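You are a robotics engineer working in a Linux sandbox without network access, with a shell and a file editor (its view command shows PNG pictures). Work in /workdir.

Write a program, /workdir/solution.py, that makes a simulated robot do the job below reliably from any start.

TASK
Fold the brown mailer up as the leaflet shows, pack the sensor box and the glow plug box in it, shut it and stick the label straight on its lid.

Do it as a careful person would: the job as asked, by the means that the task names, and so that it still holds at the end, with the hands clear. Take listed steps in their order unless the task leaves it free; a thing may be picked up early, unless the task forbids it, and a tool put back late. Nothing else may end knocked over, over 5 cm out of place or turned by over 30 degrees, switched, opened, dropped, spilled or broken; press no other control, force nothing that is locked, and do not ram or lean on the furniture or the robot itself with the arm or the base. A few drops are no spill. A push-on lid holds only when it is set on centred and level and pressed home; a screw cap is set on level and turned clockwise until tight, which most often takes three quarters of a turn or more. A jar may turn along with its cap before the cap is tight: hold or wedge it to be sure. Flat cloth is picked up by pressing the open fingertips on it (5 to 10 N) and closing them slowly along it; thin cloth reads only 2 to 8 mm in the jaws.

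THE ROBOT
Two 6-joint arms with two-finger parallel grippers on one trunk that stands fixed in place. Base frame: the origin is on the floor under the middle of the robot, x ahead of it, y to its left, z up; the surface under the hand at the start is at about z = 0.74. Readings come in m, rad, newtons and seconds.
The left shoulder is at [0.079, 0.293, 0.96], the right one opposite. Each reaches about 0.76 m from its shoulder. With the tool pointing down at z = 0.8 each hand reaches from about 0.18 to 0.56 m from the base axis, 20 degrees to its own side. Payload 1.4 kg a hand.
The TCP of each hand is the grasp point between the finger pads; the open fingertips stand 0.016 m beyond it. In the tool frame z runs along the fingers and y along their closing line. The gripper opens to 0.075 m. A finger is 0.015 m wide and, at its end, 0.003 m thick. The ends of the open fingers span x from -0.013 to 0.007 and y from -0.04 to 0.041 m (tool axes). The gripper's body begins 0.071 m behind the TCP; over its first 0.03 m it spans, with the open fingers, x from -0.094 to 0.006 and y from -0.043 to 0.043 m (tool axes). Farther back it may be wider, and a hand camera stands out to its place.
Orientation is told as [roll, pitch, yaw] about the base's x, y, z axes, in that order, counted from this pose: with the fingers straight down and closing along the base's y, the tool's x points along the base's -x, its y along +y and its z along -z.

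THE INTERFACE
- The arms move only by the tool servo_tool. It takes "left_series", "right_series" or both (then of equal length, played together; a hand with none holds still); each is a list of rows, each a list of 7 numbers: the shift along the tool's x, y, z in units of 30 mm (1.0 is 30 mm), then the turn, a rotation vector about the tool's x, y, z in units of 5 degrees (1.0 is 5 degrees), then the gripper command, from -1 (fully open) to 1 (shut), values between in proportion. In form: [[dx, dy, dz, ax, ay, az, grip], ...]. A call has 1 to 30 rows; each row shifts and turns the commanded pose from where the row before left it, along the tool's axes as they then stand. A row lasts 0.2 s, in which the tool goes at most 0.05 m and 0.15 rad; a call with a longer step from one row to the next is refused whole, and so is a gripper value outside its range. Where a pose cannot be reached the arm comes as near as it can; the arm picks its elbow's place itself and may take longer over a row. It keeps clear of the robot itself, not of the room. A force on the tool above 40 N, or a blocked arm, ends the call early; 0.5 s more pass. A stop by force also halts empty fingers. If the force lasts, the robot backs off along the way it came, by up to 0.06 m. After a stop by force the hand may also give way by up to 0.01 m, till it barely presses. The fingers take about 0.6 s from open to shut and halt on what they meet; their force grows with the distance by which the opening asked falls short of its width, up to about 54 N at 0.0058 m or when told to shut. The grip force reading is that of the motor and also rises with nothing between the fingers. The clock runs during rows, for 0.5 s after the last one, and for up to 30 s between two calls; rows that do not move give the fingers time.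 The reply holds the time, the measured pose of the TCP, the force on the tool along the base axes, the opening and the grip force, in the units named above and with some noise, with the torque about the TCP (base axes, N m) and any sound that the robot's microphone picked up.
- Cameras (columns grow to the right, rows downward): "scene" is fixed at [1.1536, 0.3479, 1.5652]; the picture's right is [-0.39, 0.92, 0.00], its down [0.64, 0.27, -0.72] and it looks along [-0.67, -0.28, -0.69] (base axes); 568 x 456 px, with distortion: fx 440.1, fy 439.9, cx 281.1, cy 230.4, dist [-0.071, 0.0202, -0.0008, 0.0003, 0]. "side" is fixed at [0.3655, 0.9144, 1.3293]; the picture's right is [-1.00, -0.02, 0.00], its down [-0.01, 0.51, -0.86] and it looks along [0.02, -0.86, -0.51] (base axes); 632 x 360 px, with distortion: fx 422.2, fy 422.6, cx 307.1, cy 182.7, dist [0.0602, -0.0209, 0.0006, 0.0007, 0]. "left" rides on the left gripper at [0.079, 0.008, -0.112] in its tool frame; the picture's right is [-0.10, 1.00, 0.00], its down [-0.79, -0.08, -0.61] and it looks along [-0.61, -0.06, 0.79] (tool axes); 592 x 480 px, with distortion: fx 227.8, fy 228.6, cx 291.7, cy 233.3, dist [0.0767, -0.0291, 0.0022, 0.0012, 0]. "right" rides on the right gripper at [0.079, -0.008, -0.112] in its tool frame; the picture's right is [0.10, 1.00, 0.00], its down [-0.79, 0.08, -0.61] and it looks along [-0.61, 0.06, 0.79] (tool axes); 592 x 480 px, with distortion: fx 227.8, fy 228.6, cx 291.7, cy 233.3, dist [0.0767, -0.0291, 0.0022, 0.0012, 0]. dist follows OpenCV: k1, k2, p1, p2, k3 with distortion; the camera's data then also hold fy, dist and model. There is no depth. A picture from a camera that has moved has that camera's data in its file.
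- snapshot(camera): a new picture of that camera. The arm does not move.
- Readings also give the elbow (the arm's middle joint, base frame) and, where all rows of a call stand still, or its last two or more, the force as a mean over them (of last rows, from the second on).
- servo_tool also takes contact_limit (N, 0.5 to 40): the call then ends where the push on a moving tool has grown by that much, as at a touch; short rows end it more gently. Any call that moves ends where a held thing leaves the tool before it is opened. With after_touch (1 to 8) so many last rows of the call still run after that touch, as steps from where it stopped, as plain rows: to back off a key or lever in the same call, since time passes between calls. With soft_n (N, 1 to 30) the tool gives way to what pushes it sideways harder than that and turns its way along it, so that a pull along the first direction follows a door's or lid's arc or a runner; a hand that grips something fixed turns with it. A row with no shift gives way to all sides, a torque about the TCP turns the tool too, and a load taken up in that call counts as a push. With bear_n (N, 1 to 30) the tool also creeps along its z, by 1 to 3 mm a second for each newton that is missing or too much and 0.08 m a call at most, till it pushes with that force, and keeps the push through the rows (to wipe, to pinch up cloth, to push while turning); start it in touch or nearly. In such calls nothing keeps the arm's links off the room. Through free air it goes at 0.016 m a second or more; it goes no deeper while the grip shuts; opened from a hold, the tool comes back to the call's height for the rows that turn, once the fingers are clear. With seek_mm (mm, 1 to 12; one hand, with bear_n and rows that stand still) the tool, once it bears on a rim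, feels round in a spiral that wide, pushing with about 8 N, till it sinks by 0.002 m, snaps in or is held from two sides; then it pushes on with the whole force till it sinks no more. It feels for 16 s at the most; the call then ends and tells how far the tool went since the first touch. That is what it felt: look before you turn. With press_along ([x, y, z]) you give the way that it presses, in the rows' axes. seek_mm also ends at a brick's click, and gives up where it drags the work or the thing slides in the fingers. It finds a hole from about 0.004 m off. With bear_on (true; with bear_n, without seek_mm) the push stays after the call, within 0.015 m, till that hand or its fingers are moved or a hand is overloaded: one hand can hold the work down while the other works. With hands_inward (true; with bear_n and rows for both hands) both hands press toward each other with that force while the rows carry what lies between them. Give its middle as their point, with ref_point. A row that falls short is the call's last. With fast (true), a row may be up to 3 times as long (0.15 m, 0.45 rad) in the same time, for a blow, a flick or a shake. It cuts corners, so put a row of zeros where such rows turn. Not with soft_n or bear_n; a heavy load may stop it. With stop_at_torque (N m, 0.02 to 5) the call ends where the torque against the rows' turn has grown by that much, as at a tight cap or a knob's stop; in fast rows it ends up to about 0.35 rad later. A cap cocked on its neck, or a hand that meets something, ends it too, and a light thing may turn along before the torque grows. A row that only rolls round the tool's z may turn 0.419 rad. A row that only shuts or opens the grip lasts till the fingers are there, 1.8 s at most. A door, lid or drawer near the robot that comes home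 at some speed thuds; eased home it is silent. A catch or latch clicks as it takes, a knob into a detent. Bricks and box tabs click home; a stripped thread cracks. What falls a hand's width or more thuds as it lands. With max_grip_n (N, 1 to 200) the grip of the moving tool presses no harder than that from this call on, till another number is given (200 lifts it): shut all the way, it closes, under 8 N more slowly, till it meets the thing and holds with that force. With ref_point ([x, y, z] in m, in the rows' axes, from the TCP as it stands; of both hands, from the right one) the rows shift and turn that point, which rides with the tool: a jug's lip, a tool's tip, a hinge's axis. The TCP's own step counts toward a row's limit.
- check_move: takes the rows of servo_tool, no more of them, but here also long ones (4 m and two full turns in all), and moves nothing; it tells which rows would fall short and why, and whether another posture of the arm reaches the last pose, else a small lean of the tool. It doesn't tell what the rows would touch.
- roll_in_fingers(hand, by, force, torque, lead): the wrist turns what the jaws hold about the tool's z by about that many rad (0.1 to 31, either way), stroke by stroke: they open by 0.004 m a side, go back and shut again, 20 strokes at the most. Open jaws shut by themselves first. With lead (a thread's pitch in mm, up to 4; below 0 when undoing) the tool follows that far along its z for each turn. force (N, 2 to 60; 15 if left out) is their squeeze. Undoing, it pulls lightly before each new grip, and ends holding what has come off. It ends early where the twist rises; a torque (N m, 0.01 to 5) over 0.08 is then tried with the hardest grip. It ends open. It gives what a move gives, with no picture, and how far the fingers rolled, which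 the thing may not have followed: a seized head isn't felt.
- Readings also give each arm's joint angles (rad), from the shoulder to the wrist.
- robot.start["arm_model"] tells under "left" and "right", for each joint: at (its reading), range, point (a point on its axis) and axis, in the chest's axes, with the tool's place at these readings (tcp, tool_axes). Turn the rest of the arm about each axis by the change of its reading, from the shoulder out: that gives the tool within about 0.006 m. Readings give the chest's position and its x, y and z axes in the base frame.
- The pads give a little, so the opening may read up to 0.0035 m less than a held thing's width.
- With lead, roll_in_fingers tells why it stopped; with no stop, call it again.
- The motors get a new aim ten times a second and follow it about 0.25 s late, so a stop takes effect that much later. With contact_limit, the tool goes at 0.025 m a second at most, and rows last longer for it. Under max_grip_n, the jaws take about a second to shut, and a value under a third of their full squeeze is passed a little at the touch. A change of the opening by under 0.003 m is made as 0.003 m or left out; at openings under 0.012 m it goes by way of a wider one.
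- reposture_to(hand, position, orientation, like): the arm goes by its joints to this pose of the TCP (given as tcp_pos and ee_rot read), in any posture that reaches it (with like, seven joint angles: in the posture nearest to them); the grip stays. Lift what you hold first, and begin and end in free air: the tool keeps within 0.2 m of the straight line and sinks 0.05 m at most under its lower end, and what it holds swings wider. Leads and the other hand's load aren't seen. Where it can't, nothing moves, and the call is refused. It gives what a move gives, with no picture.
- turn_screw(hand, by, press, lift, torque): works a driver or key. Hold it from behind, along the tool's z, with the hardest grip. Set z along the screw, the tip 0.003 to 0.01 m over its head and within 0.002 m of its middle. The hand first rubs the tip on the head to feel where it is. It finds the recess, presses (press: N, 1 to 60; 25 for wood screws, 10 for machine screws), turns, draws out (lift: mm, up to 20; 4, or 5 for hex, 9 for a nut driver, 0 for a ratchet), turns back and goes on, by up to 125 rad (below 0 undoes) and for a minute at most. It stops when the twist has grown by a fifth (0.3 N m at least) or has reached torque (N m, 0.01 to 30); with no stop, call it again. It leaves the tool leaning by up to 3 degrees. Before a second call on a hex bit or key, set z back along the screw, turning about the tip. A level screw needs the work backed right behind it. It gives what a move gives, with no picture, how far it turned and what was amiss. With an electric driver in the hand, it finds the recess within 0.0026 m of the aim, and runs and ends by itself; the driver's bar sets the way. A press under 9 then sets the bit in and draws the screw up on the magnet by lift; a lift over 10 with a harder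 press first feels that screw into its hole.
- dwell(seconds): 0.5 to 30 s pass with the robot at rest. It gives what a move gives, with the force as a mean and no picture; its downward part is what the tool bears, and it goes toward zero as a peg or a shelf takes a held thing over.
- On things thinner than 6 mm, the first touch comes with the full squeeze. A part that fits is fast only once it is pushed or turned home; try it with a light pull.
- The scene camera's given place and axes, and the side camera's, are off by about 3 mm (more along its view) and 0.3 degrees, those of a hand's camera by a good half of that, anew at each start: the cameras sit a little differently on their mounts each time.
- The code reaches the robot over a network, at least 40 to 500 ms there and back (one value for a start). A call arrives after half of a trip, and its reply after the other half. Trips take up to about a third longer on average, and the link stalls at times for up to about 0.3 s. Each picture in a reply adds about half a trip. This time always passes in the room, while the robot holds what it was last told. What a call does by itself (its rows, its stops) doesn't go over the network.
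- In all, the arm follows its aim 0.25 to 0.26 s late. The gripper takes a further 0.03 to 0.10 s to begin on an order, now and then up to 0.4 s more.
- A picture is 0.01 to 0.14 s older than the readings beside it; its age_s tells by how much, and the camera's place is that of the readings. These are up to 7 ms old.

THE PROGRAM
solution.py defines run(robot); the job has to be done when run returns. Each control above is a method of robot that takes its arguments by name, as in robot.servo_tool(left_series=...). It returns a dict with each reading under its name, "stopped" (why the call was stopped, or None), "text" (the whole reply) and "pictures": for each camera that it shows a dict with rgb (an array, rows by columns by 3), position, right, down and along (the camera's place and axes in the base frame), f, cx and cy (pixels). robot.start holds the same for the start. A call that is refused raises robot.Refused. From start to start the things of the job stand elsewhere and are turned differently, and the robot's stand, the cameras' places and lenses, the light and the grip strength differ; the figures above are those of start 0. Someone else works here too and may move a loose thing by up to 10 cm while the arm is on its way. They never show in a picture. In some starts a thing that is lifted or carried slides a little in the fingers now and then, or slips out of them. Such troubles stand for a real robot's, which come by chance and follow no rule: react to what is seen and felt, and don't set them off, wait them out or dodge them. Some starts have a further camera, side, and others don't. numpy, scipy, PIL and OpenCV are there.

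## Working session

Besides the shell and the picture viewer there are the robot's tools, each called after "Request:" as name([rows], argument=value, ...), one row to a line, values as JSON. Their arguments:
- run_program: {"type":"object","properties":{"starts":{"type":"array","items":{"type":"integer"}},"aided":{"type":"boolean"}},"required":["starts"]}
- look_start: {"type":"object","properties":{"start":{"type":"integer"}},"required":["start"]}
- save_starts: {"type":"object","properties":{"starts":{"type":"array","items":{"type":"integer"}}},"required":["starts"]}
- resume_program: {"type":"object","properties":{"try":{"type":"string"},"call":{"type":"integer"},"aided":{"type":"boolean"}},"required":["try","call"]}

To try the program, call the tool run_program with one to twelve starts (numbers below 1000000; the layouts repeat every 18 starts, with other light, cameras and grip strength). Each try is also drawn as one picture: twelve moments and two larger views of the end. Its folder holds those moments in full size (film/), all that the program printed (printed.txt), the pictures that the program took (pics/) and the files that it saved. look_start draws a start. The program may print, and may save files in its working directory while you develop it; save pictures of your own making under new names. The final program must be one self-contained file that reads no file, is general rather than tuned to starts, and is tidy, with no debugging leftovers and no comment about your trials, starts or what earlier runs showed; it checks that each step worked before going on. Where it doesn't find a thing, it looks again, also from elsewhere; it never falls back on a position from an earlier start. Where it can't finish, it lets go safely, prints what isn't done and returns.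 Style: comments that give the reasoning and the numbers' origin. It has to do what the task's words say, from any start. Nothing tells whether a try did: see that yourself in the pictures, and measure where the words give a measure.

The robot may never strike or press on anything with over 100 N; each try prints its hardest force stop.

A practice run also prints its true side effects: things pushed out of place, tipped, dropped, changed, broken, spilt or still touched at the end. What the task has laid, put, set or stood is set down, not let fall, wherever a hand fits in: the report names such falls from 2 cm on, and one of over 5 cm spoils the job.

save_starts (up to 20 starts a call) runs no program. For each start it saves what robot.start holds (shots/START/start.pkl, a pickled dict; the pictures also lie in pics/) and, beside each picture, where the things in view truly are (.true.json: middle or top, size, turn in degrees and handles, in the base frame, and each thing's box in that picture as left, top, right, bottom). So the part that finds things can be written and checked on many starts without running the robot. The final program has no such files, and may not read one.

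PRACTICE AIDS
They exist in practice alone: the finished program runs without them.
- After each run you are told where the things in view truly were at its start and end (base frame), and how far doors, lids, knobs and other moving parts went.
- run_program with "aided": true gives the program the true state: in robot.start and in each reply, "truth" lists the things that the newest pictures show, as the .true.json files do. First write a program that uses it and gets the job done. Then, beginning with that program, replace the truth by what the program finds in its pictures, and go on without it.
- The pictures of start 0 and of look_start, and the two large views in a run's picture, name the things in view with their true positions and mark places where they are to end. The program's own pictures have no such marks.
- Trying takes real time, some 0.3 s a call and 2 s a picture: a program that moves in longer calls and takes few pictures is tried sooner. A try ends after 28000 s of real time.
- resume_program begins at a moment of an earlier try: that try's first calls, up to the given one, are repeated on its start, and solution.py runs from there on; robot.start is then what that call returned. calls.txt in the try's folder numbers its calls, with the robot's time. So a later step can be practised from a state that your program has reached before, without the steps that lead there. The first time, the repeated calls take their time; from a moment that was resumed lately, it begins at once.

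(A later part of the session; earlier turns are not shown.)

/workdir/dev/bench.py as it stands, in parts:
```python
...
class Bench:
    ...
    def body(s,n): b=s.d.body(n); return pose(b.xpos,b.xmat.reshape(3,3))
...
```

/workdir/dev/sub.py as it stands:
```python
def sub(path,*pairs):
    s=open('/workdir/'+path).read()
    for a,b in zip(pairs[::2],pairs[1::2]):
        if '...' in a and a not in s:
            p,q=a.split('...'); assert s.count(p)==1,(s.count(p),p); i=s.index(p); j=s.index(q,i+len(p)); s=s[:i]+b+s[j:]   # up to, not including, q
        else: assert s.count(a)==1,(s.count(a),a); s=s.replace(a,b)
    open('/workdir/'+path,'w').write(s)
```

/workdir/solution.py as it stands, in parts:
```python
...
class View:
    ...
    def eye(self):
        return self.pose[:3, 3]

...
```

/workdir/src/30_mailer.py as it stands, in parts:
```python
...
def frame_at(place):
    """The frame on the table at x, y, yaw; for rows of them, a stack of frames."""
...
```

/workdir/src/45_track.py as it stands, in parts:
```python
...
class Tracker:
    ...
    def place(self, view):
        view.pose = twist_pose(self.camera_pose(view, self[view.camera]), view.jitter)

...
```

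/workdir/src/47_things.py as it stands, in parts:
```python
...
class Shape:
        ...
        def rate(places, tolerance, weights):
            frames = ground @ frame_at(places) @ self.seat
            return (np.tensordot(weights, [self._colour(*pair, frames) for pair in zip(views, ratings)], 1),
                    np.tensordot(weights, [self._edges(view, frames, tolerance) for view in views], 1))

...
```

```bash
cd /workdir && cat dev/harness.py dev/x10.py dev/build.py dev/lib.py dev/replay.py tmp/c4.py tmp/r.sh dev/sub.py
```

```text
# ================= DEV HARNESS =================
import pickle, base64, traceback, zlib
np.set_printoptions(precision=1,suppress=True,linewidth=200)
class Spy:
    def __init__(s,robot):
        s.r=robot; s.start=robot.start; s.n=0; s.log=[]; s.truth={}; s.last=robot.start; s.rig=None; s.tag=''
        s.note(robot.start)
    def note(s,r):
        for t in r.get('truth') or []: s.truth[t['name']]=t
    def __getattr__(s,name):
        f=getattr(s.r,name)
        if name=='Refused': return f
        def call(**kw):
            s.n+=1
            r=f(**kw)
            e=dict(n=s.n,name=name,kw=kw,tag=s.tag,r={k:v for k,v in r.items() if k not in('pictures','text','truth')})
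            if name=='snapshot':
                c=kw['camera']; p=dict(r['pictures'][c]); p['rgb']=cv2.imencode('.png',np.asarray(p['rgb']))[1].tobytes(); e['pic']=p; e['truth']=r.get('truth'); s.note(r)
                e['q']={h:np.array(s.last[h+'_joint angles'])[JOINTS] for h in HANDS}; e['w']={h:s.last[h+'_gripper_width'] for h in HANDS}
            elif 'time_s' in r:
                s.last=r
                x=[f'{k}: {v}' for k,v in r.items() if k not in s.start and 'allow' not in k and 'mean force' not in k and 'stops so far' not in k and not k.startswith('stopped in') and k not in('truth','pictures','text')]
                if r['stopped'] or x: print(f'   [{s.n}] !!',r['stopped'] or '',*x)
                if STRICT and (r['stopped'] and 'force' in r['stopped'] or any('out of reach' in k for k in r)): s.log.append(e); raise RuntimeError('short')
            if s.rig is not None:
                e['x']=s.rig.tracker.x.copy(); e['qd']={h:s.rig.arms[h].q.copy() for h in HANDS}; e['lead']={h:s.rig.arms[h].lead.copy() for h in HANDS}; e['push']={h:s.rig.arms[h].push.copy() for h in HANDS}
                if name=='snapshot': e['cov']=s.rig.tracker.cov.astype('f8').copy()
            s.log.append(e)
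            return r
        return call
SPY=None; CKPT={}; STRICT=False
import builtins
OUT=open('full.txt','w')
def print(*a): builtins.print(*a,file=OUT,flush=True)
def shout(*a): print(*a); builtins.print(*a)
def say(*a): print(f'[{SPY.n} t={SPY.last["time_s"]:.0f}]',*a)
def dump_state(g):
    d={k:v for k,v in g.__dict__.items() if k not in('robot','chains','arms','tracker','reading','fixed_cameras','film','show') and not callable(v)}
    return dict(n=SPY.n,x=g.tracker.x.copy(),cov=g.tracker.cov.copy(),arms={h:{k:(v.copy() if hasattr(v,'copy') else v) for k,v in a.__dict__.items() if k!='chain'} for h,a in g.arms.items()},
                model=SPY.model,chest=SPY.chest,cams=g.fixed_cameras,extra=pickle.loads(pickle.dumps(d)),reading={k:v for k,v in SPY.last.items() if k not in('pictures','truth')},truth=dict(SPY.truth))
def ckpt(g,name,quiet=False):
    CKPT[name]=dump_state(g)
    if not quiet: print(f'== ckpt {name} call {SPY.n} t={SPY.last["time_s"]:.0f}')
TRUE={n:'brown mailer '+{'front':'front wall','back':'back wall','tuck':'tuck flap'}.get(n,n).replace('outer','outer wall').replace('inner','inner wall').replace('top','wall top').replace('wing','lid wing') for n in CREASES}
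def short(n): return ''.join(w[0] for w in n.split()).upper() if ' ' in n else n
def true_state():
    m=SPY.truth['brown mailer']; return np.r_[m['centre'][:2],rad(m['yaw']),[rad(SPY.truth.get(TRUE[n],{}).get('now',0)) for n in CREASES]]
LAST=np.zeros(3+len(CREASES))
def text(x,diff=False):
    keep=np.abs(x-LAST)>0.012 if diff else np.abs(x)>0.035
    t=(f'({x[0]*1000:.0f},{x[1]*1000:.0f},{deg(x[2]):.0f}) ' if not diff or np.abs((x-LAST)[:3]*[1,1,0.1]).max()>0.0015 else '')
    if diff:
        LAST[3:][keep[3:]]=x[3:][keep[3:]]
        if t: LAST[:3]=x[:3]
    return t+' '.join(f'{short(n)}={deg(a):.0f}' for n,a,k in zip(CREASES,x[3:],keep[3:]) if k)
def true_text():
    m=SPY.truth.get('brown mailer')
    return text(true_state(),True)+(f" TILT {m['tilt']} z {m['centre'][2]}" if m['tilt'] else '') if m else ''
def peek(g,*cams,tag=''):
    old=SPY.tag; SPY.tag=tag or old
    for c in cams or ('scene',): SPY.snapshot(camera=c)
    SPY.tag=old; say(tag,'|',true_text())
def where(g,h,tag=''):
    M=inverse(g.tracker.frame); a=apply(M,g.tip(h)[:3,3])*1000; b=apply(M,g.goal(h)[:3,3])*1000
    say(tag,h,'at',a,'off',a-b,'F',M[:3,:3]@g.force(h),'w %.1f'%(g.width(h)*1000))
def run(robot):
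    global SPY
    SPY=Spy(robot)
    st=min(pickle.loads(zlib.decompress(base64.b64decode(RESUME))),key=lambda s:abs(s['reading']['time_s']-robot.start['time_s'])+100*np.abs(np.subtract(s['reading']['left_tcp_pos'],robot.start['left_tcp_pos'])).sum()) if RESUME else None
    if st:
        SPY.start=dict(st['reading']); SPY.start.update(arm_model=st['model'],pictures={c:None for c in st['cams']}); SPY.start['chest position']=st['chest']; SPY.n=st['n']; SPY.last=SPY.start; SPY.truth=st['truth']
    SPY.model=SPY.start['arm_model']; SPY.chest=SPY.start['chest position']
    g=make(SPY); SPY.rig=g
    if st:
        g.tracker.x=st['x']; g.tracker.cov=st['cov']; g.__dict__.update(st['extra'])
        for h in HANDS: g.arms[h].__dict__.update(st['arms'][h])
    try: experiment(g)
    except Exception: shout(traceback.format_exc(limit=-3))
    ckpt(g,'end')
    pickle.dump(dict(log=SPY.log,ckpt=CKPT,model=SPY.model,chest=SPY.chest,start=None if st else robot.start),open('log.pkl','wb'))
class Aided(Job):
    film=('scene',)
    def glance(s,h): s.look(h,quiet=True)
    def find_box(s,n): s.look('left',*s.fixed_cameras[:1],quiet=True)
    def find_label(s): del s.things['feeder']; s.look('right',quiet=True)
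    def look(s,*cams,quiet=False):
        old=SPY.tag; SPY.tag='glance' if quiet else 'look'; views=[s.view(c) for c in cams or s.fixed_cameras+list(HANDS)]; SPY.tag=old
        x=true_state(); tr=s.tracker; F=inverse(frame_at(x[:3])); note=''
        for n in BOXES if not len(s.arms['left'].load) else ():
            t=SPY.truth[n]; h=np.array(t['size'])/2; T=frame_at([*t['centre'][:2],rad(t['yaw'])]); s.things[n]=block(T,h*[-1,-1,0],h*[1,1,2])
            if np.linalg.norm(t['centre'][:2]-x[:2])<0.08:
                del s.things[n]; p=place_of(F@T)
                if n not in s.packed or np.abs(p-s.packed[n])[:2].max()>0.003: note+=f" {n[:4]}({p[0]*1000:.0f},{p[1]*1000:.0f},{wrap(deg(p[2]),180):.0f}) tilt {t['tilt']}"
                s.packed[n]=p
        t=SPY.truth['label']; T=pose(t['centre'],turn(Z*rad(t['yaw']))); s.things.setdefault('feeder',block(T,mm(-62,-42,-75),mm(62,105,12)))
        if np.linalg.norm(t['centre'][:2]-x[:2])<0.06 and not quiet: s.labelled=True; note+=f" label {(F@T)[:3,3]*1000} {deg(place_of(F@T)[2]):.0f} {t['foot_top_z']}"
        t=SPY.truth.get('mailer leaflet')
        if t: s.things['easel']=block(frame_at([*t['centre'][:2],rad(t['yaw']+90)])@pose([-0.0965,0,0],turn(Y*rad(27))),[0,-.21,0],[.01,.21,.3])
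        if np.linalg.norm(x[:2]-tr.x[:2])>0.003 or abs(wrap(x[2]-tr.x[2]))>rad(1.2): tr.expect_place(x[:3],0.001,rad(0.5))
        else: tr.loosen(0.001,rad(0.3))
        for n,a in zip(CREASES,x[3:]): tr.expect(n,deg(a),0.5)
        f=tr.update(views,(6,4,3,3))
        if not quiet: say('look %.2f'%f,true_text(),note)
    show=None
    def trace(s,label,az=None,el=None):
        if label.startswith(('==','to ')): return print(' ',label)
        if s.show is not None and not label.startswith(s.show): return
        M=s.tracker.frame[:3,:3].T; t=''
        for h in HANDS:
            if 0.01<np.abs(s.arms[h].push[:3]).max() and abs(s.arms[h].push[2]+HOLD_N)>0.01: t+=f" {h[0]} off{-M@s.behind(h)*1000} F{M@s.arms[h].push[:3]} "
        t+=' w%.1f/%.1f'%(s.width('left')*1000,s.width('right')*1000)
        if az is not None:
            old=SPY.tag; SPY.tag=label
            for c in s.film: SPY.snapshot(camera=c)
            SPY.tag=old; t+=' | '+true_text()
        say(label,t.replace('[ ','[').replace('  ',' '))
    def attempt(s,step,later): ckpt(s,str(SPY.n),True); super().attempt(step,later)
def make(robot): return (Aided if AIDED else Job)(robot)
AIDED=True
def calibrate(g):
    tr=g.tracker; S=g.robot.start['pictures']
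    v=g.view('scene',S['scene']); pl,sc=find_blank([v],tr); tr.expect_place(pl,0.01,0.05); tr.update([v])
    for h in HANDS: tr.update([g.view(h,S[h])],(30,20,12,8,5,3,3))
    fits=[]
    for h in HANDS:
        s=-SIDE[h]; g.park(OTHER[h])
        for d,a,lean,tw in [((0,0.04,0.15),180,0,0),((0.02,0.04,0.11),130,35,130),((0.0,0.07,0.12),80,20,160),((0.04,0.08,0.11),160,45,75),((-0.03,0.04,0.11),220,35,120),((0.0,0.12,0.10),170,25,-110)]:
            for t in np.linspace(0,1,8):
                c=np.r_[tr.x[:2]*(1-t)+t*np.array([0.36,s*0.12]),TABLE]; T=tool(c+np.array(d)*[1,s,1],heading(s*rad(a)),lean,heading(s*rad(tw))); q=g.chains[h].angles(T)
                if g.chains[h].margin(q)>0.2 and clearance(arm_balls(g.chains[h],q,0),[BEAM])>0.03: break
            g.reach(h,Aim(T,0)); fits.append(tr.update([g.view(h)]))
    g.park(h); say('cal',np.array(fits)*100,text(tr['mailer']),'true',true_text())
def experiment(g):
    if not RESUME: calibrate(g)
    g.look(); stages=g.stages()
    while RESUME and all(s.done() for s in stages[0]): del stages[0]
    if STAGES: del stages[STAGES:]
    try: g.work(stages)
    except Failed as e: return shout('FAILED',e)
    if not STAGES:
        for h in HANDS: g.park(h)
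        g.look()
    shout('finished',SPY.n,SPY.last['time_s'])
import sys,glob,pickle,base64,zlib,re,os
# build.py exp.py [run call]...   |  build.py final
src=''.join(open(f).read() for f in sorted(glob.glob('/workdir/src/*.py')))
def state(run,ck):
    D=pickle.load(open(f'/workdir/runs/{run}/log.pkl','rb'))
    if ck in D['ckpt']: return D['ckpt'][ck]
    G={}; exec(src,G); np=G['np']; n=int(ck); st=max((s for s in D['ckpt'].values() if s['n']<=n),key=lambda s:s['n'])
    for e in D['log']:
        if not st['n']<e['n']<=n: continue
        if e['name']=='snapshot': st['cov']=e['cov']; st['truth'].update({t['name']:t for t in e['truth'] or []})
        elif 'time_s' in e['r']: st['reading']=e['r']
        st['x']=e['x']
        for h,a in st['arms'].items():
            if h+'_series' in e['kw']: a['width']=(1-e['kw'][h+'_series'][-1][6])/2*0.075
            arm=G['Arm'](G['Chain'](D['model'][h],np.array(D['chest'])),e['qd'][h]); arm.push=e['push'][h]
            a.update(q=e['qd'][h],lead=e['lead'][h],push=e['push'][h],aim=arm.chain.tip(arm.wound(arm.knot)+e['lead'][h]))
    st['n']=n; return st
if sys.argv[1]!='final':
    open('/workdir/solution.py','w').write('def run(robot): print("BUILD FAILED")\n')
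    sts=[state(*p) for p in zip(sys.argv[2::2],sys.argv[3::2])]; print('resume',[s['n'] for s in sts])
    res=base64.b64encode(zlib.compress(pickle.dumps(sts))).decode() if sts else ''
    src+=open('/workdir/dev/harness.py').read()+open(sys.argv[1]).read()+f'\nSTAGES={os.environ.get("STAGES",0)}\nRESUME={res!r}\n'
else:
    src=re.sub(r' *self\.trace\(.*\n','',src).replace('    def trace(self, *a, **k):\n        pass\n\n','')
compile(src,'solution.py','exec')
open('/workdir/solution.py','w').write(src)
import glob, pickle, sys, json, os
sys.path.insert(0,'/workdir/tmp')
for _f in sorted(glob.glob('/workdir/src/*.py')): exec(compile(open(_f).read(),_f,'exec'))
np.set_printoptions(precision=2,suppress=True,linewidth=200)
def draw(view,state,sc=1):
    im=cv2.resize(view.rgb[:,:,::-1],None,fx=sc,fy=sc,interpolation=cv2.INTER_CUBIC); poses=panel_poses(state)
    frames = np.array([poses[name] for name in NAMES])[RIM_OWNER]
    P = np.einsum("nij,nj->ni", frames[:, :3, :3], RIM_PLACE) + frames[:, :3, 3]
    hid=panel_hits(np.array(list(poses.values())),view.eye,P).min(0)<-0.003
    for uv in view.project(P[~hid]): cv2.circle(im,tuple((((uv+0.5)*sc-0.5)*8).astype(int)),4,(255,0,0),-1,cv2.LINE_AA,3)
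    return im
def grid(ims,cols,out='/workdir/tmp/a.png'):
    H=max(i.shape[0] for i in ims);W=max(i.shape[1] for i in ims)
    ims=[cv2.copyMakeBorder(np.ascontiguousarray(i),0,H-i.shape[0],0,W-i.shape[1],0) for i in ims]
    while len(ims)%cols: ims.append(np.zeros_like(ims[0]))
    cv2.imwrite(out,np.vstack([np.hstack(ims[i:i+cols]) for i in range(0,len(ims),cols)]))
def load(run):
    D=pickle.load(open(f'/workdir/runs/{run}/log.pkl','rb'))
    D['chains']={h:Chain(D['model'][h],np.array(D['chest'])) for h in HANDS}
    D['snaps']=[e for e in D['log'] if 'pic' in e]
    return D
def getview(D,e):
    p=dict(e['pic']); p['rgb']=cv2.imdecode(np.frombuffer(p['rgb'],np.uint8),1)
    v=View(e['kw']['camera'],p,e['q'].get(e['kw']['camera'])); tr=Tracker(D['chains']); tr.x=e['x'].copy(); tr.cov=e['cov'].copy(); tr.place(v); v.widths=e['w']
    return v,tr
TRUE={n:'brown mailer '+{'front':'front wall','back':'back wall','tuck':'tuck flap'}.get(n,n).replace('outer','outer wall').replace('inner','inner wall').replace('top','wall top').replace('wing','lid wing') for n in CREASES}
def short(n): return ''.join(w[0] for w in n.split()).upper() if ' ' in n else n
def groups(D):
    """runs of consecutive snapshots with the true state"""
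    out=[]; T={t['name']:t for t in (D['start'] or {}).get('truth') or []} if D.get('start') else dict(min(D['ckpt'].values(),key=lambda s:s['n'])['truth'])
    for e in D['snaps']:
        if not(out and out[-1]['n']==e['n']-1 and out[-1]['tag']==e['tag'] and e['kw']['camera'] not in [s['kw']['camera'] for s in out[-1]['snaps']]): out.append(dict(snaps=[],tag=e['tag'],fresh=set()))
        g=out[-1]; g['snaps'].append(e); g['n']=e['n']; T={**T,**{t['name']:t for t in e['truth'] or []}}; g['fresh']|={t['name'] for t in e['truth'] or []}; g['T']=T; m=T['brown mailer']
        g['true']=np.r_[m['centre'][:2],rad(m['yaw']),[rad(T.get(TRUE[n],{}).get('now',0)) for n in CREASES]]
    return out
class Tape:
    """a robot that only hands out logged pictures"""
    Refused=RuntimeError
    def __init__(s,D):
        s.start=dict(D['start'] or min(D['ckpt'].values(),key=lambda s:s['n'])['reading']); s.start.update(arm_model=D['model']); s.start['chest position']=D['chest']; s.start.setdefault('pictures',{'scene':0,'side':0})
    def snapshot(s,camera):
        p=dict(next(e for e in s.group['snaps'] if e['kw']['camera']==camera)['pic']); p['rgb']=cv2.imdecode(np.frombuffer(p['rgb'],np.uint8),1); return {'pictures':{camera:p}}
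def wind(g,group):
    g.robot.group=group; e=group['snaps'][0]; g.reading={}
    for h in HANDS:
        g.reading[h+'_joint angles']=np.insert(e['q'][h],2,0); g.reading[h+'_gripper_width']=e['w'][h]; a=g.arms[h]; a.q=e['q'][h].copy(); a.push=np.r_[e['push'][h],0,0,0][:6] if 'push' in e else np.zeros(6)
    return [e['kw']['camera'] for e in group['snaps']]
def true_things(g,T):
    t=T.get('label feeder')
    if t: g.things['feeder']=block(frame_at([*t['centre'][:2],rad(t['yaw'])])@pose(mm(0,-43,75)),mm(-62,-42,-75),mm(62,105,12))
def overlay(v,state,sc=0.62,mode=0):
    im=draw(v,state) if mode==0 else cv2.applyColorMap(((v.card+1)*127).astype('u1'),cv2.COLORMAP_VIRIDIS)
    m=np.isfinite(v.pick(v.screen,np.stack(np.meshgrid(np.arange(v.width),np.arange(v.height)),-1)/4)); im[m]=im[m]*0.8+[0,0,50]
    return cv2.resize(im[::-1,::-1] if v.camera in HANDS else im,None,fx=sc,fy=sc,interpolation=cv2.INTER_AREA)
class Shot:
    Refused=RuntimeError
    def __init__(s,st):
        s.start=pickle.load(open(f'/workdir/shots/{st}/start.pkl','rb')); s.T={}
        for f in glob.glob(f'/workdir/shots/{st}/pics/*.true.json'):
            d=json.load(open(f)); s.T.update({t['name']:t for t in (d if isinstance(d,list) else d.get('things') or d.get('truth'))})
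def gaze(v,c,half,W,H=None,im=None):
    H=H or W; f=unit(c-v.eye); r=unit(np.cross(f,Z)); d=np.cross(f,r); g=np.stack(np.meshgrid(np.linspace(-1,1,W),np.linspace(-1,1,H)*H/W),-1)*half/np.linalg.norm(c-v.eye)
    uv=v.project(v.eye+f+g[...,:1]*r+g[...,1:]*d).astype('f4'); return cv2.remap(v.rgb[:,:,::-1].copy() if im is None else im,uv[...,0],uv[...,1],cv2.INTER_CUBIC)
"""Tracks a logged run from its pictures alone and compares with the truth."""
import sys,time,re; sys.path.insert(0,'/workdir/dev')
from lib import *
def outcome(w):
    side=w.split()[2]
    if 'lifting' in w: return {w[12:-12]:12}
    if 'the back wall' in w: return {'back':82,'lid':-2,'left back ear':-8,'right back ear':-8}
    if 'the front wall' in w: return {'front':87,'left front ear':-11,'right front ear':-11}
    if 'folding' in w: return {w[12:]:86 if 'ear' in w else 96}
    if 'rolling' in w: return {side+' outer':90,side+' top':82,side+' inner':97}
    if 'bending' in w: return dict(tuck=50)
    if 'shutting' in w: return dict(lid=91,tuck=88)
    return {}
def replay(run,show=(),verbose=True,last=1e9):
    D=load(run); g=Job(Tape(D)); tr=g.tracker; ends={}; step=None; n=None; bad=False
    for l in open(f'/workdir/runs/{run}/full.txt'):
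        l=l.strip()
        if l.startswith('=='):
            if step and n and not bad: ends[n]=step
            step=l[3:].strip(); n=None; bad=False
        elif step and l.startswith(step+':'): bad=True
        m=re.match(r'\[(\d+) t=\d+\] look',l)
        if m and not(step and 'label' in step and 'label' in l and n and 0): n=int(m[1])
    notes=[]; tr.note=lambda c,a,b,lead,d:(d>SURE or abs(a-b)>7) and notes.append(f'{short(c)}:{a:.0f}>{b:.0f}/{lead:.0f}')
    V=[g.view(c,p) for c,p in D['start']['pictures'].items() if c!='side' or not os.environ.get('NOSIDE')]
    f=tr.follow([v for v in V if v.camera not in HANDS],grid_of(np.arange(.22,.6,.04),np.arange(-.2,.3,.04),rad(np.arange(-180,180,20))))
    for v in V:
        if v.camera in HANDS: tr.follow([v])
    ims=[]; E=[]; t0=time.time(); fits=[]; was=''
    for G in groups(D):
        if G['tag'] not in('look','glance','') or G['n']>last: continue
        cams=[c for c in wind(g,G) if c!='side' or not os.environ.get('NOSIDE')]; true_things(g,G['T']); e=G['snaps'][0]; notes.clear(); w=ends.get(G['n'],'')
        if G['tag']=='look':
            if e['cov'][0,0]>0.005**2: tr.expect_place(e['x'][:3],0.02 if e['cov'][0,0]>1e-4 else 0.006)
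            for c,a in (outcome(w) if w else {}).items(): tr.expect(c,a)
            tr.loosen(0.004,2.5)
        elif G['tag']: tr.loosen(0.0015,1)
        V=[g.view(c) for c in cams]; f=tr.follow(V,tr.x[:3]+grid_of(*[np.arange(-.12,.13,.03)]*2,rad(np.arange(-45,46,15))) if len(V)>2 else None)
        x=G['true']; d=tr['mailer']-x; d[2]=wrap(d[2]); d[3:]*=[TRUE[c] in G['fresh'] for c in CREASES]
        if 'rolling' in w and x[3+CREASES.index(w.split()[2]+' inner')]>rad(90):
            for c,a in {'outer':90,'top':82,'inner':97,'front ear':90,'back ear':90}.items(): c=w.split()[2]+' '+c; tr.expect(c,a,0.5); tr.locked.add(c)
        if 'shutting' in w and x[5]>rad(70): tr.locked|={'left wing','right wing'}
        txt=(' PLACE(%.0f,%.0f,%.1f)'%(d[0]*1e3,d[1]*1e3,deg(d[2])) if np.linalg.norm(d[:2])>0.007 or abs(d[2])>rad(1.5) else '')+''.join(f' {short(c)}={tr.angle(c):.0f}({deg(a):.0f})' for c,a,b in zip(CREASES,x[3:],d[3:]) if abs(b)>rad(5) and c not in tr.locked)
        txt+=''.join(f' ?{short(c)}' for c in CREASES if tr.doubt(c)>SURE and G['tag']=='look')
        E.append(d); fits.append(f)
        if verbose and (txt and txt!=was or f<(0.7 if len(V)>2 else 0.5) or notes and os.environ.get('NOTES')): print(G['n'],cams[0][0] if len(cams)==1 else '',''.join(k[0] for k in w.split() if k!='the'),'%.2f'%f,*notes,'|'+txt)
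        was=txt
        if str(G['n']) in show: ims+=[overlay(v,tr['mailer'],0.62) for v in V]
    E=np.array(E); print(run,'cpu %.0f'%(time.time()-t0),'fit %.2f'%np.mean(fits),'bias',np.median(E[:,:3],0)*[1e3,1e3,57],'sd',E[:,:3].std(0)*[1e3,1e3,57],'creases',np.round(deg(np.sqrt((E[:,3:]**2).mean(0)))).astype(int))
    if ims: grid(ims,4)
if __name__=='__main__': replay(sys.argv[1],sys.argv[2:],not sys.argv[2:],max(map(int,sys.argv[2:]),default=1e9))
import sys,time; sys.path.insert(0,'/workdir/dev')
from lib import *
np.set_printoptions(precision=1)
EAS={}
for st in map(int,sys.argv[2:]):
    r=Shot(st); g=Job(r); tr=g.tracker; t0=time.time(); t=r.T['label']; r.T['label feeder']=dict(yaw=t['yaw'],centre=t['centre']+0.043*heading(rad(t['yaw']+90))); P=r.start['pictures']; cams=[c for c in P if c!='side' or sys.argv[1]=='side']; V=[g.view(c,P[c]) for c in cams]
    f=tr.follow([v for v in V if v.camera not in HANDS],HAUNTS['mailer']); fs=[tr.follow([v]) for v in V if v.camera in HANDS]
    def err(F,t,per=np.pi): return '-' if F is None else '%.0f,%.0f,%.0f'%(*((F[:2,3]-t['centre'][:2])*1000),deg(wrap(place_of(F)[2]-rad(t['yaw']),per)))
    out=f'{st} '+err(tr.frame,r.T['brown mailer'],2*np.pi); V=[g.view(c,P[c]) for c in cams]; ims=[]
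    for n,tn in(('glow plug box',)*2,('sensor box',)*2,('feeder','label feeder'),('easel',0)):
        S=SHAPES[n]; S.note=[]; F=S.find(V,HAUNTS[n]); b=max(S.note,key=lambda a:(a[0]/2+a[1])*a[2])
        out+=f' | {n[0]} '+(err(F,r.T[tn],np.pi/(1+(n=='feeder'))) if tn in r.T else '-' if F is None else '%.0f,%.0f,%.0f'%tuple(place_of(F)*[1e3,1e3,57.3]))+' (%.1f %.1f %.1f)'%tuple(b)
    v=V[cams.index('scene')]; v=max(V,key=lambda v:0 if F is None else S._colour(v,printed(v),F[None]@S.seat)[0,0]); im=v.rgb[:,:,::-1].copy()
    if F is not None:
        for uv in v.project(apply(F@S.seat,S.points)): cv2.circle(im,tuple(uv.astype(int)),3,(0,0,255),-1)
    cv2.imwrite(f'/workdir/tmp/e{st}.png',cv2.resize(im,(236,190),interpolation=cv2.INTER_AREA))
    print(out,'%.0fs'%(time.time()-t0))
cd /workdir; export OMP_NUM_THREADS=1 OPENBLAS_NUM_THREADS=1; (python3 dev/replay.py $1 > tmp/o1.txt 2>&1 & python3 dev/replay.py $2 > tmp/o2.txt 2>&1; wait); for f in tmp/o1.txt tmp/o2.txt; do head -n -1 $f | head -${3:-40} | cut -c1-160; tail -1 $f; done
def sub(path,*pairs):
    s=open('/workdir/'+path).read()
    for a,b in zip(pairs[::2],pairs[1::2]):
        if '...' in a and a not in s:
            p,q=a.split('...'); assert s.count(p)==1,(s.count(p),p); i=s.index(p); j=s.index(q,i+len(p)); s=s[:i]+b+s[j:]   # up to, not including, q
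        else: assert s.count(a)==1,(s.count(a),a); s=s.replace(a,b)
    open('/workdir/'+path,'w').write(s)
```

```bash
cd /workdir && cat > tmp/e.py <<'EOF'
import sys; sys.path.insert(0,'/workdir/dev')
from sub import sub
sub('src/47_things.py',
'''            self.note = [*getattr...            if scores.max() <= 0:''',
'''            body, edges = (part[..., 0].T for part in rate(place[None], 0.4 * self.step, np.eye(len(views))))
            self.note = [*getattr(self, "note", []), np.r_[body[0].max(), edges[0].sum() / (edges[1].sum() + 1e-9), edges[1].sum(), place]]
            if edges[1].sum() > 0.6 and edges[0].sum() > 0.3 * edges[1].sum() and body[0].max() > 0.15:
                best = max(best, (0.5 * body[0].sum() + edges[0].sum(), ground @ frame_at(place)), key=lambda found: found[0])
''')
EOF
python3 tmp/e.py && sed -i "s/' (%.1f %.1f %.1f)'%tuple(b)/''.join(' (%.2f %.1f %.1f)'%tuple(b[:3]) for b in S.note)/" tmp/c4.py && export OMP_NUM_THREADS=1 OPENBLAS_NUM_THREADS=1 && (python3 tmp/c4.py no 0 1 2 3 4 5 6 7 8 > tmp/o1.txt 2>&1 & python3 tmp/c4.py no 9 10 11 12 13 14 15 16 17 > tmp/o2.txt 2>&1; wait); cat tmp/o1.txt tmp/o2.txt
```

```text
0 -3,-2,-0 | g -3,-2,1 (0.87 0.7 2.0) (0.92 0.7 2.0) (0.92 0.7 2.0) | s -2,0,-1 (0.88 0.8 2.1) (0.88 0.8 2.1) (0.88 0.8 2.1) | f -0,-4,-3 (0.47 0.6 2.0) (0.49 0.6 2.0) (0.47 0.6 2.0) | e 746,-72,-19 (0.64 0.5 1.4) (0.84 0.5 1.4) (0.44 0.6 1.4) 4s
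1 8,-2,1 | g 6,1,1 (0.75 0.8 2.8) (0.79 0.8 2.8) (0.79 0.8 2.8) | s 4,-2,-1 (0.84 0.8 2.9) (0.84 0.8 2.9) (0.87 0.8 2.9) | f 14,3,-4 (0.66 0.4 2.2) (0.67 0.4 2.2) (0.72 0.1 2.2) | e 790,-0,-2 (0.53 0.8 1.3) (0.54 0.8 1.3) (0.54 0.8 1.3) 4s
2 -1,2,0 | g -4,4,0 (0.78 0.8 2.2) (0.78 0.7 2.2) (0.78 0.8 2.2) | s -4,4,0 (0.73 0.8 2.0) (0.73 0.7 2.0) (0.59 0.3 2.1) | f 0,-1,1 (0.15 0.6 2.1) (0.15 0.6 2.1) (0.15 0.6 2.1) | e 734,-138,-5 (0.32 0.6 1.3) (0.47 0.4 1.2) (0.32 0.6 1.3) 4s
3 6,-7,-0 | g 3,-6,2 (0.80 0.8 2.5) (0.81 0.8 2.5) (0.81 0.8 2.5) | s 5,-4,2 (0.97 0.8 2.6) (0.93 0.7 2.6) (0.82 0.7 2.6) | f - (0.69 0.2 1.8) (0.72 0.2 1.8) (0.71 0.2 1.8) | e 753,63,0 (0.64 0.8 1.3) (0.55 0.8 1.3) (0.39 0.8 1.3) 4s
4 2,-7,-1 | g 4,-5,1 (0.80 0.7 2.7) (0.80 0.7 2.7) (0.85 0.5 2.8) | s 6,-5,0 (0.51 0.7 2.2) (0.29 0.4 1.2) (0.30 0.5 1.2) | f - (0.15 0.6 1.2) (0.30 0.3 1.2) (0.35 0.1 1.2) | e 763,141,-3 (0.39 0.6 1.3) (0.39 0.6 1.3) (0.38 0.6 1.2) 4s
5 2,2,-0 | g 2,2,1 (0.77 0.8 2.4) (0.80 0.8 2.4) (0.76 0.8 2.3) | s 1,3,-1 (0.80 0.9 2.0) (0.79 0.6 1.9) (0.79 0.5 2.0) | f 2,2,-1 (0.34 0.7 1.7) (0.31 0.7 1.7) (0.34 0.7 1.7) | e 711,23,3 (0.55 0.7 1.3) (0.72 0.3 1.3) (0.54 0.6 1.0) 4s
6 4,7,1 | g 3,8,1 (0.89 0.8 2.5) (0.88 0.8 2.6) (0.88 0.8 2.6) | s 4,11,-1 (0.94 0.4 1.9) (0.94 0.4 1.9) (0.96 0.4 1.9) | f - (0.78 0.0 1.1) (0.87 0.3 1.3) (0.61 0.1 0.6) | e 815,81,-1 (0.47 0.6 1.3) (0.45 0.6 1.3) (0.47 0.6 1.3) 4s
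7 1,-2,1 | g -3,-1,1 (0.82 0.7 2.6) (0.82 0.7 2.6) (0.87 0.5 2.6) | s -1,-1,-2 (0.92 0.8 2.3) (0.88 0.7 2.3) (0.92 0.8 2.3) | f 3,-1,-2 (0.49 0.4 2.2) (0.48 0.6 2.2) (0.46 0.6 2.2) | e 707,57,3 (0.29 0.6 1.2) (0.29 0.6 1.2) (0.47 0.1 1.6) 4s
8 -1,1,0 | g -0,6,1 (0.58 0.7 1.4) (0.55 0.8 1.4) (0.52 0.8 1.4) | s -1,3,-0 (0.81 0.8 1.9) (0.80 0.5 1.9) (0.81 0.8 1.9) | f -1,0,2 (0.32 0.7 1.4) (0.32 0.7 1.4) (0.31 0.7 1.4) | e 642,-110,0 (0.63 0.6 1.3) (0.62 0.3 1.1) (0.43 0.5 1.3) 4s
9 -8,1,-1 | g -7,1,0 (0.86 0.8 3.0) (0.88 0.8 3.0) (0.87 0.7 3.0) | s -6,1,-0 (0.90 0.8 2.9) (0.91 0.8 2.9) (0.67 0.2 2.9) | f -8,-1,-1 (0.51 0.5 2.6) (0.58 0.2 2.6) (0.51 0.5 2.6) | e 642,94,12 (0.70 0.7 1.4) (0.71 0.7 1.4) (0.36 0.4 1.5) 4s
10 -9,-7,-0 | g -9,-7,-0 (0.80 0.8 2.7) (0.80 0.8 2.6) (0.86 0.6 2.7) | s -10,-7,-0 (0.81 0.7 2.0) (0.81 0.7 2.0) (0.42 0.3 1.9) | f -11,-8,2 (0.71 0.7 1.8) (0.73 0.7 1.8) (0.73 0.7 1.8) | e 620,-12,9 (0.57 0.7 1.6) (0.80 0.5 1.8) (0.56 0.7 1.7) 4s
11 -4,2,1 | g -3,2,1 (0.74 0.8 1.9) (0.74 0.8 1.9) (0.85 0.8 1.9) | s -5,5,4 (0.71 0.8 2.2) (0.83 0.8 2.3) (0.72 0.8 2.2) | f -5,1,-0 (0.31 0.7 2.0) (0.33 0.6 2.0) (0.33 0.6 2.0) | e 694,70,4 (0.66 0.8 1.3) (0.73 0.4 1.2) (0.65 0.8 1.3) 4s
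12 -6,1,-0 | g -2,1,-0 (0.42 0.8 2.3) (0.42 0.8 2.3) (0.51 0.7 2.3) | s -7,1,1 (0.89 0.7 2.3) (0.89 0.7 2.3) (0.68 0.3 2.5) | f -10,1,2 (0.64 0.6 2.2) (0.61 0.6 2.2) (0.72 0.2 2.1) | e 755,223,-4 (0.46 0.7 1.3) (0.51 0.7 1.3) (0.55 0.1 1.1) 4s
13 4,-9,-0 | g 2,-5,-1 (0.68 0.5 2.1) (0.69 0.5 2.1) (0.78 0.5 2.1) | s 3,-6,-0 (0.77 0.7 2.0) (0.76 0.7 2.0) (0.76 0.7 2.0) | f 7,-8,4 (0.42 0.5 1.4) (0.42 0.5 1.4) (0.43 0.3 1.3) | e 757,-68,0 (0.43 0.6 1.8) (0.42 0.7 1.8) (0.52 0.5 1.8) 4s
14 -1,-5,0 | g -1,-2,1 (0.67 0.7 2.2) (0.66 0.7 2.2) (0.75 0.6 2.3) | s -2,-3,-1 (0.77 0.8 3.0) (0.30 0.3 2.0) (0.77 0.8 3.0) | f - (0.60 0.1 1.4) (0.56 0.1 1.4) (0.54 0.1 1.5) | e 682,219,1 (0.26 0.6 1.3) (0.21 0.5 1.2) (0.39 0.1 0.9) 4s
15 -0,-1,-0 | g -0,-1,1 (0.34 0.8 2.6) (0.31 0.8 2.6) (0.34 0.8 2.6) | s 0,-2,2 (0.85 0.8 2.0) (0.89 0.8 2.0) (0.85 0.8 2.0) | f 8,-2,-0 (0.25 0.5 1.4) (0.25 0.5 1.4) (0.32 0.2 1.4) | e 714,46,5 (0.28 0.8 1.4) (0.37 0.8 1.4) (0.51 0.6 1.4) 4s
16 5,-6,-0 | g 5,-6,0 (0.67 0.7 3.0) (0.63 0.7 3.0) (0.79 0.5 3.0) | s 6,-3,1 (0.81 0.9 2.5) (0.80 0.8 2.4) (0.85 0.8 2.4) | f 6,-10,-1 (0.31 0.6 1.3) (0.31 0.6 1.3) (0.31 0.2 1.4) | e - (0.11 0.8 1.2) (0.14 0.8 1.2) (0.03 0.8 1.2) 4s
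17 -7,-8,-0 | g -6,-7,0 (0.90 0.7 2.3) (0.87 0.7 2.3) (0.87 0.7 2.3) | s -5,-8,0 (0.72 0.7 2.1) (0.72 0.7 2.1) (0.72 0.7 2.1) | f -8,-9,1 (0.71 0.7 1.6) (0.81 0.1 1.9) (0.73 0.7 1.6) | e 710,129,-0 (0.18 0.7 1.5) (0.54 0.4 1.5) (0.14 0.7 1.5) 4s
```

```bash
cd /workdir && cat dev/flow.py tmp/all.sh; cat runs/060_start7/full.txt | cut -c1-150 | tail -42; ls runs/060_start7 | head
```

```text
"""Whole flow with an ideal robot and ideal outcomes: tests reach, room and routes only."""
import sys; sys.path.insert(0,'/workdir/dev')
from reach import *
EASEL=pickle.load(open('/workdir/tmp/easel.pkl','rb')) if os.path.exists('/workdir/tmp/easel.pkl') else {}
class Ideal:
    Refused=RuntimeError
    def __init__(s,st): s.start=pickle.load(open(f'/workdir/shots/{st}/start.pkl','rb')); s.n=0; s.t=0; s.hit={}
    def servo_tool(s,**k):
        g=s.g; r={'stopped':None,'heard':'click'*int(abs(g.arms['left'].push[2]+16)*abs(g.arms['right'].push[2]+16)<1e-6)}; s.n+=1; s.t+=k.get('seconds',0)+0.75+0.2*max([len(v) for n,v in k.items() if 'series' in n]+[0])
        for h,a in g.arms.items():
            r[h+'_joint angles']=list(np.insert(a.q+a.bend(),2,0)); r[h+'_gripper_width']=max(a.width,g.boxw if h=='left' else 0); r[h+'_finger_force']=0
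            for n in('feeder','easel'):
                c=clearance(g.balls(h),[g.things[n]])
                if c<0.008 and 'label' not in g.now: s.hit[n,h,g.now[:18]]=round(c*1000)
        return r
    dwell=servo_tool
class Dry(Job):
    boxw=0; now=''; verbose=False
    def look(s): pass
    def withdraw(s): raise KeyError()
    def glance(s,h): pass
    def find_label(s): pass
    def find_box(s,n):
        if n not in s.things: T=s.goal('left'); s.box(n,[*T[:2,3],0]); s.boxw=0
    def box(s,n,p): s.things[n]=block(frame_at(p),BOXES[n]*[-.5,-.5,0],BOXES[n]*[.5,.5,1])
    def take(s,n): s.boxw=BOXES[n][1]; return super().take(n)
    def draw_near(s,n): y=place_of(inverse(s.things[n][0]))[2]; super().draw_near(n); s.box(n,[*s.goal('left')[:2,3],y]); s.out+=' draw'
    def trace(s,l,*a):
        if l.startswith('=='): s.now=l[3:]
        if l.startswith('to '): s.out+=' |'+''.join(w[0] for w in s.now.split() if w!='the')+l[2:].replace('. ',' ').replace('.]','').replace('[','').replace('  ',' ').replace('room ','r').replace('r1.00','')
        if l.startswith('taken') and l[-2:]!=' 0': s.out+=' '+l
    def noisy(s,ok,k,c,a):
        if ok: g=s.mailer_gap(np.linspace(a,a+c,10)).min(); s.out+=' GAP%.0f'%(g*1000)*int(g<0.008); s.tracker.x[:3]+=s.rng.normal(size=3)*[k,k,k*8]
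        else: s.out+=' no'
        return ok
    def drag(s,c,detour=1): a=s.tracker.x[:3].copy(); return s.noisy(super().drag(c,detour),0.005,c,a)
    def carry(s,c): a=s.tracker.x[:3].copy(); return s.noisy(super().carry(c),0.003,c,a)
    def attempt(s,step,later):
        super().attempt(step,later); w=step.what; E=lambda **k:[s.tracker.expect(n.replace('_',' '),a,1) for n,a in k.items()]; side=w.split()[2]
        if 'lifting' in w: E(**{w[12:-12]:17})
        if 'the back wall' in w: E(back=82,lid=-1)
        if 'the front wall' in w: E(front=87)
        if 'folding' in w: E(**{w[12:]:90})
        if 'rolling' in w: s.latched.add(side); E(back=88,**{f'{side} {n}':90 for n in('outer','top','inner')})
        if 'packing' in w: s.packed[w[12:]]=[0,0,0]; s.boxw=0
        if 'making' in w: s.packed['glow plug box'][1]=-0.03
        if 'bending' in w: E(tuck=50)
        if 'shutting' in w: E(lid=91,tuck=88)
        if 'sticking' in w: s.labelled=True; s.out+=' '+str(s.label_way())
for st in map(int,sys.argv[1:]):
    r=Ideal(st); g=r.g=Dry(r); T=truth_of(st); P=lambda t:[*t['centre'][:2],rad(t['yaw'])]; g.tracker.x[:3]=P(T['brown mailer']); g.out=''; g.rng=np.random.default_rng(st); t0=time.time()
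    for n in BOXES: g.box(n,P(T[n]))
    g.things['feeder']=feeder_of(st); g.things['easel']=EASEL.get(st) or block(frame_at([{8:0.62,9:0.66,11:0.68}.get(st,max(0.7,g.tracker.x[0]+0.3)),0,0])@pose(R=turn(Y*rad(36))),[0,-.21,0],[.01,.21,.33])
    try: g.work(g.stages())
    except Exception as e: e=e.__context__ or e; g.out+=' FAIL '+g.now+': '+repr(e)+' '+' '.join(f'{f.name}:{f.lineno}' for f in traceback.extract_tb(e.__traceback__)[2:])
    print(st,'%d calls %.0fs cpu %.0f'%(r.n,r.t,time.time()-t0),r.hit or '',' '.join(g.out.replace('.5 ',' ').replace(']','').split()))
cd /workdir; (python3 dev/flow.py 0 1 2 3 4 5 6 7 8 > tmp/o1.txt 2>&1 & python3 dev/flow.py 9 10 11 12 13 14 15 16 17 > tmp/o2.txt 2>&1; wait); cat tmp/o1.txt tmp/o2.txt | cut -c1-500
  to [412.5 120. ] -45 room 1.30
[680 t=856] look 0.88 (411,121,-45) back=89 
[691 t=875] taken 1 0  w29.4/31.5
[707 t=894] look 0.86   glow(-11,1,0) tilt 0
  == making room for the second box
[719 t=904] look 0.84 (412,122,-44) lid=-4 tuck=17  glow(-10,-25,0) tilt 0
  == packing the sensor box
[730 t=921] taken 1 0  w41.4/31.5
[746 t=939] look 0.87   glow(-10,-30,-3) tilt 0 sens(-12,22,-1) tilt 0
  == bending the tuck
  to [350. 140.] -100 room 0.93
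[766 t=957] look 0.81 (346,140,-100) front=90 
[786 t=981] bent  w2.5/2.1 | (342,142,-99) back=84 lid=-16 tuck=102
[794 t=986] look 0.67 front=90 back=89 lid=-4 tuck=50 
  == folding the right wing
  to [350.  20.] -90 room 1.08
[820 t=1017] look 0.75 (347,17,-90) front=90 
[848 t=1054] wing  w2.5/21.6 | (345,19,-89) front=89 tuck=46 RW=161
[854 t=1064] look 0.58 back=90 RW=96 
  == folding the left wing
[886 t=1098] wing  w20.4/2.5 | tuck=36 LW=164
[892 t=1109] look 0.63 LW=98 
  == bending the tuck
  to [375. 120.] -105 room 0.84
[915 t=1132] look 0.78 (375,118,-105) tuck=39 
[933 t=1161] bent  w2.5/2.1 | (374,120,-104) back=84 lid=-11 tuck=98
[941 t=1167] look 0.68 back=89 lid=-4 tuck=50 
  == shutting the lid
  to [375.  60.] -105 room 1.30
[964 t=1192] look 0.84 (371,59,-105)  
[992 t=1219] tuck 18  l off[1.1 2.2 1.1] F[ 0.  0. -20.] r off[0.6 -2.3 -1.4] F[-0.4 1.1 -2.6] w1.5/73.5 | back=91 lid=13 tuck=101
[997 t=1223] tuck  l off[1.1 2.2 1.1] F[ 0.  0. -20.] r off[-2. -1.4 0.8] F[-1.6 0.7 -5.3] w1.3/44.5 | lid=32 tuck=115
[1006 t=1234] pinch  l off[1.1 2.2 1.1] F[ 0.  0. -20.] r off[2.3 -1.1 -3.6] F[-0.3 1.7 -1.3] w1.5/28.1 | (371,59,-104) lid=70 tuck=106
[1008 t=1238] shut  l off[1.1 2.2 1.1] F[ 0.  0. -20.] r off[0.5 -2.4 -6.7] F[ 0.  0. -11.] w1.5/44.7 | lid=92 tuck=88
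[1015 t=1270] look 0.89  
  == sticking the label on
[1027 t=1285] label taken  w2.3/0.2 | 
[1042 t=1305] label laid  w0.0/14.3 | 
[1066 t=1332] look 0.86   label [24.   2.9 68. ] -1 [0.806, 0.81]
[1071 t=1336] look 0.90   label [24.   2.9 68. ] -1 [0.806, 0.81]
finished 1071 1335.9
== ckpt end call 1071 t=1336
calls.txt
film
film.png
full.txt
log.pkl
pics
printed.txt
solution.py
```

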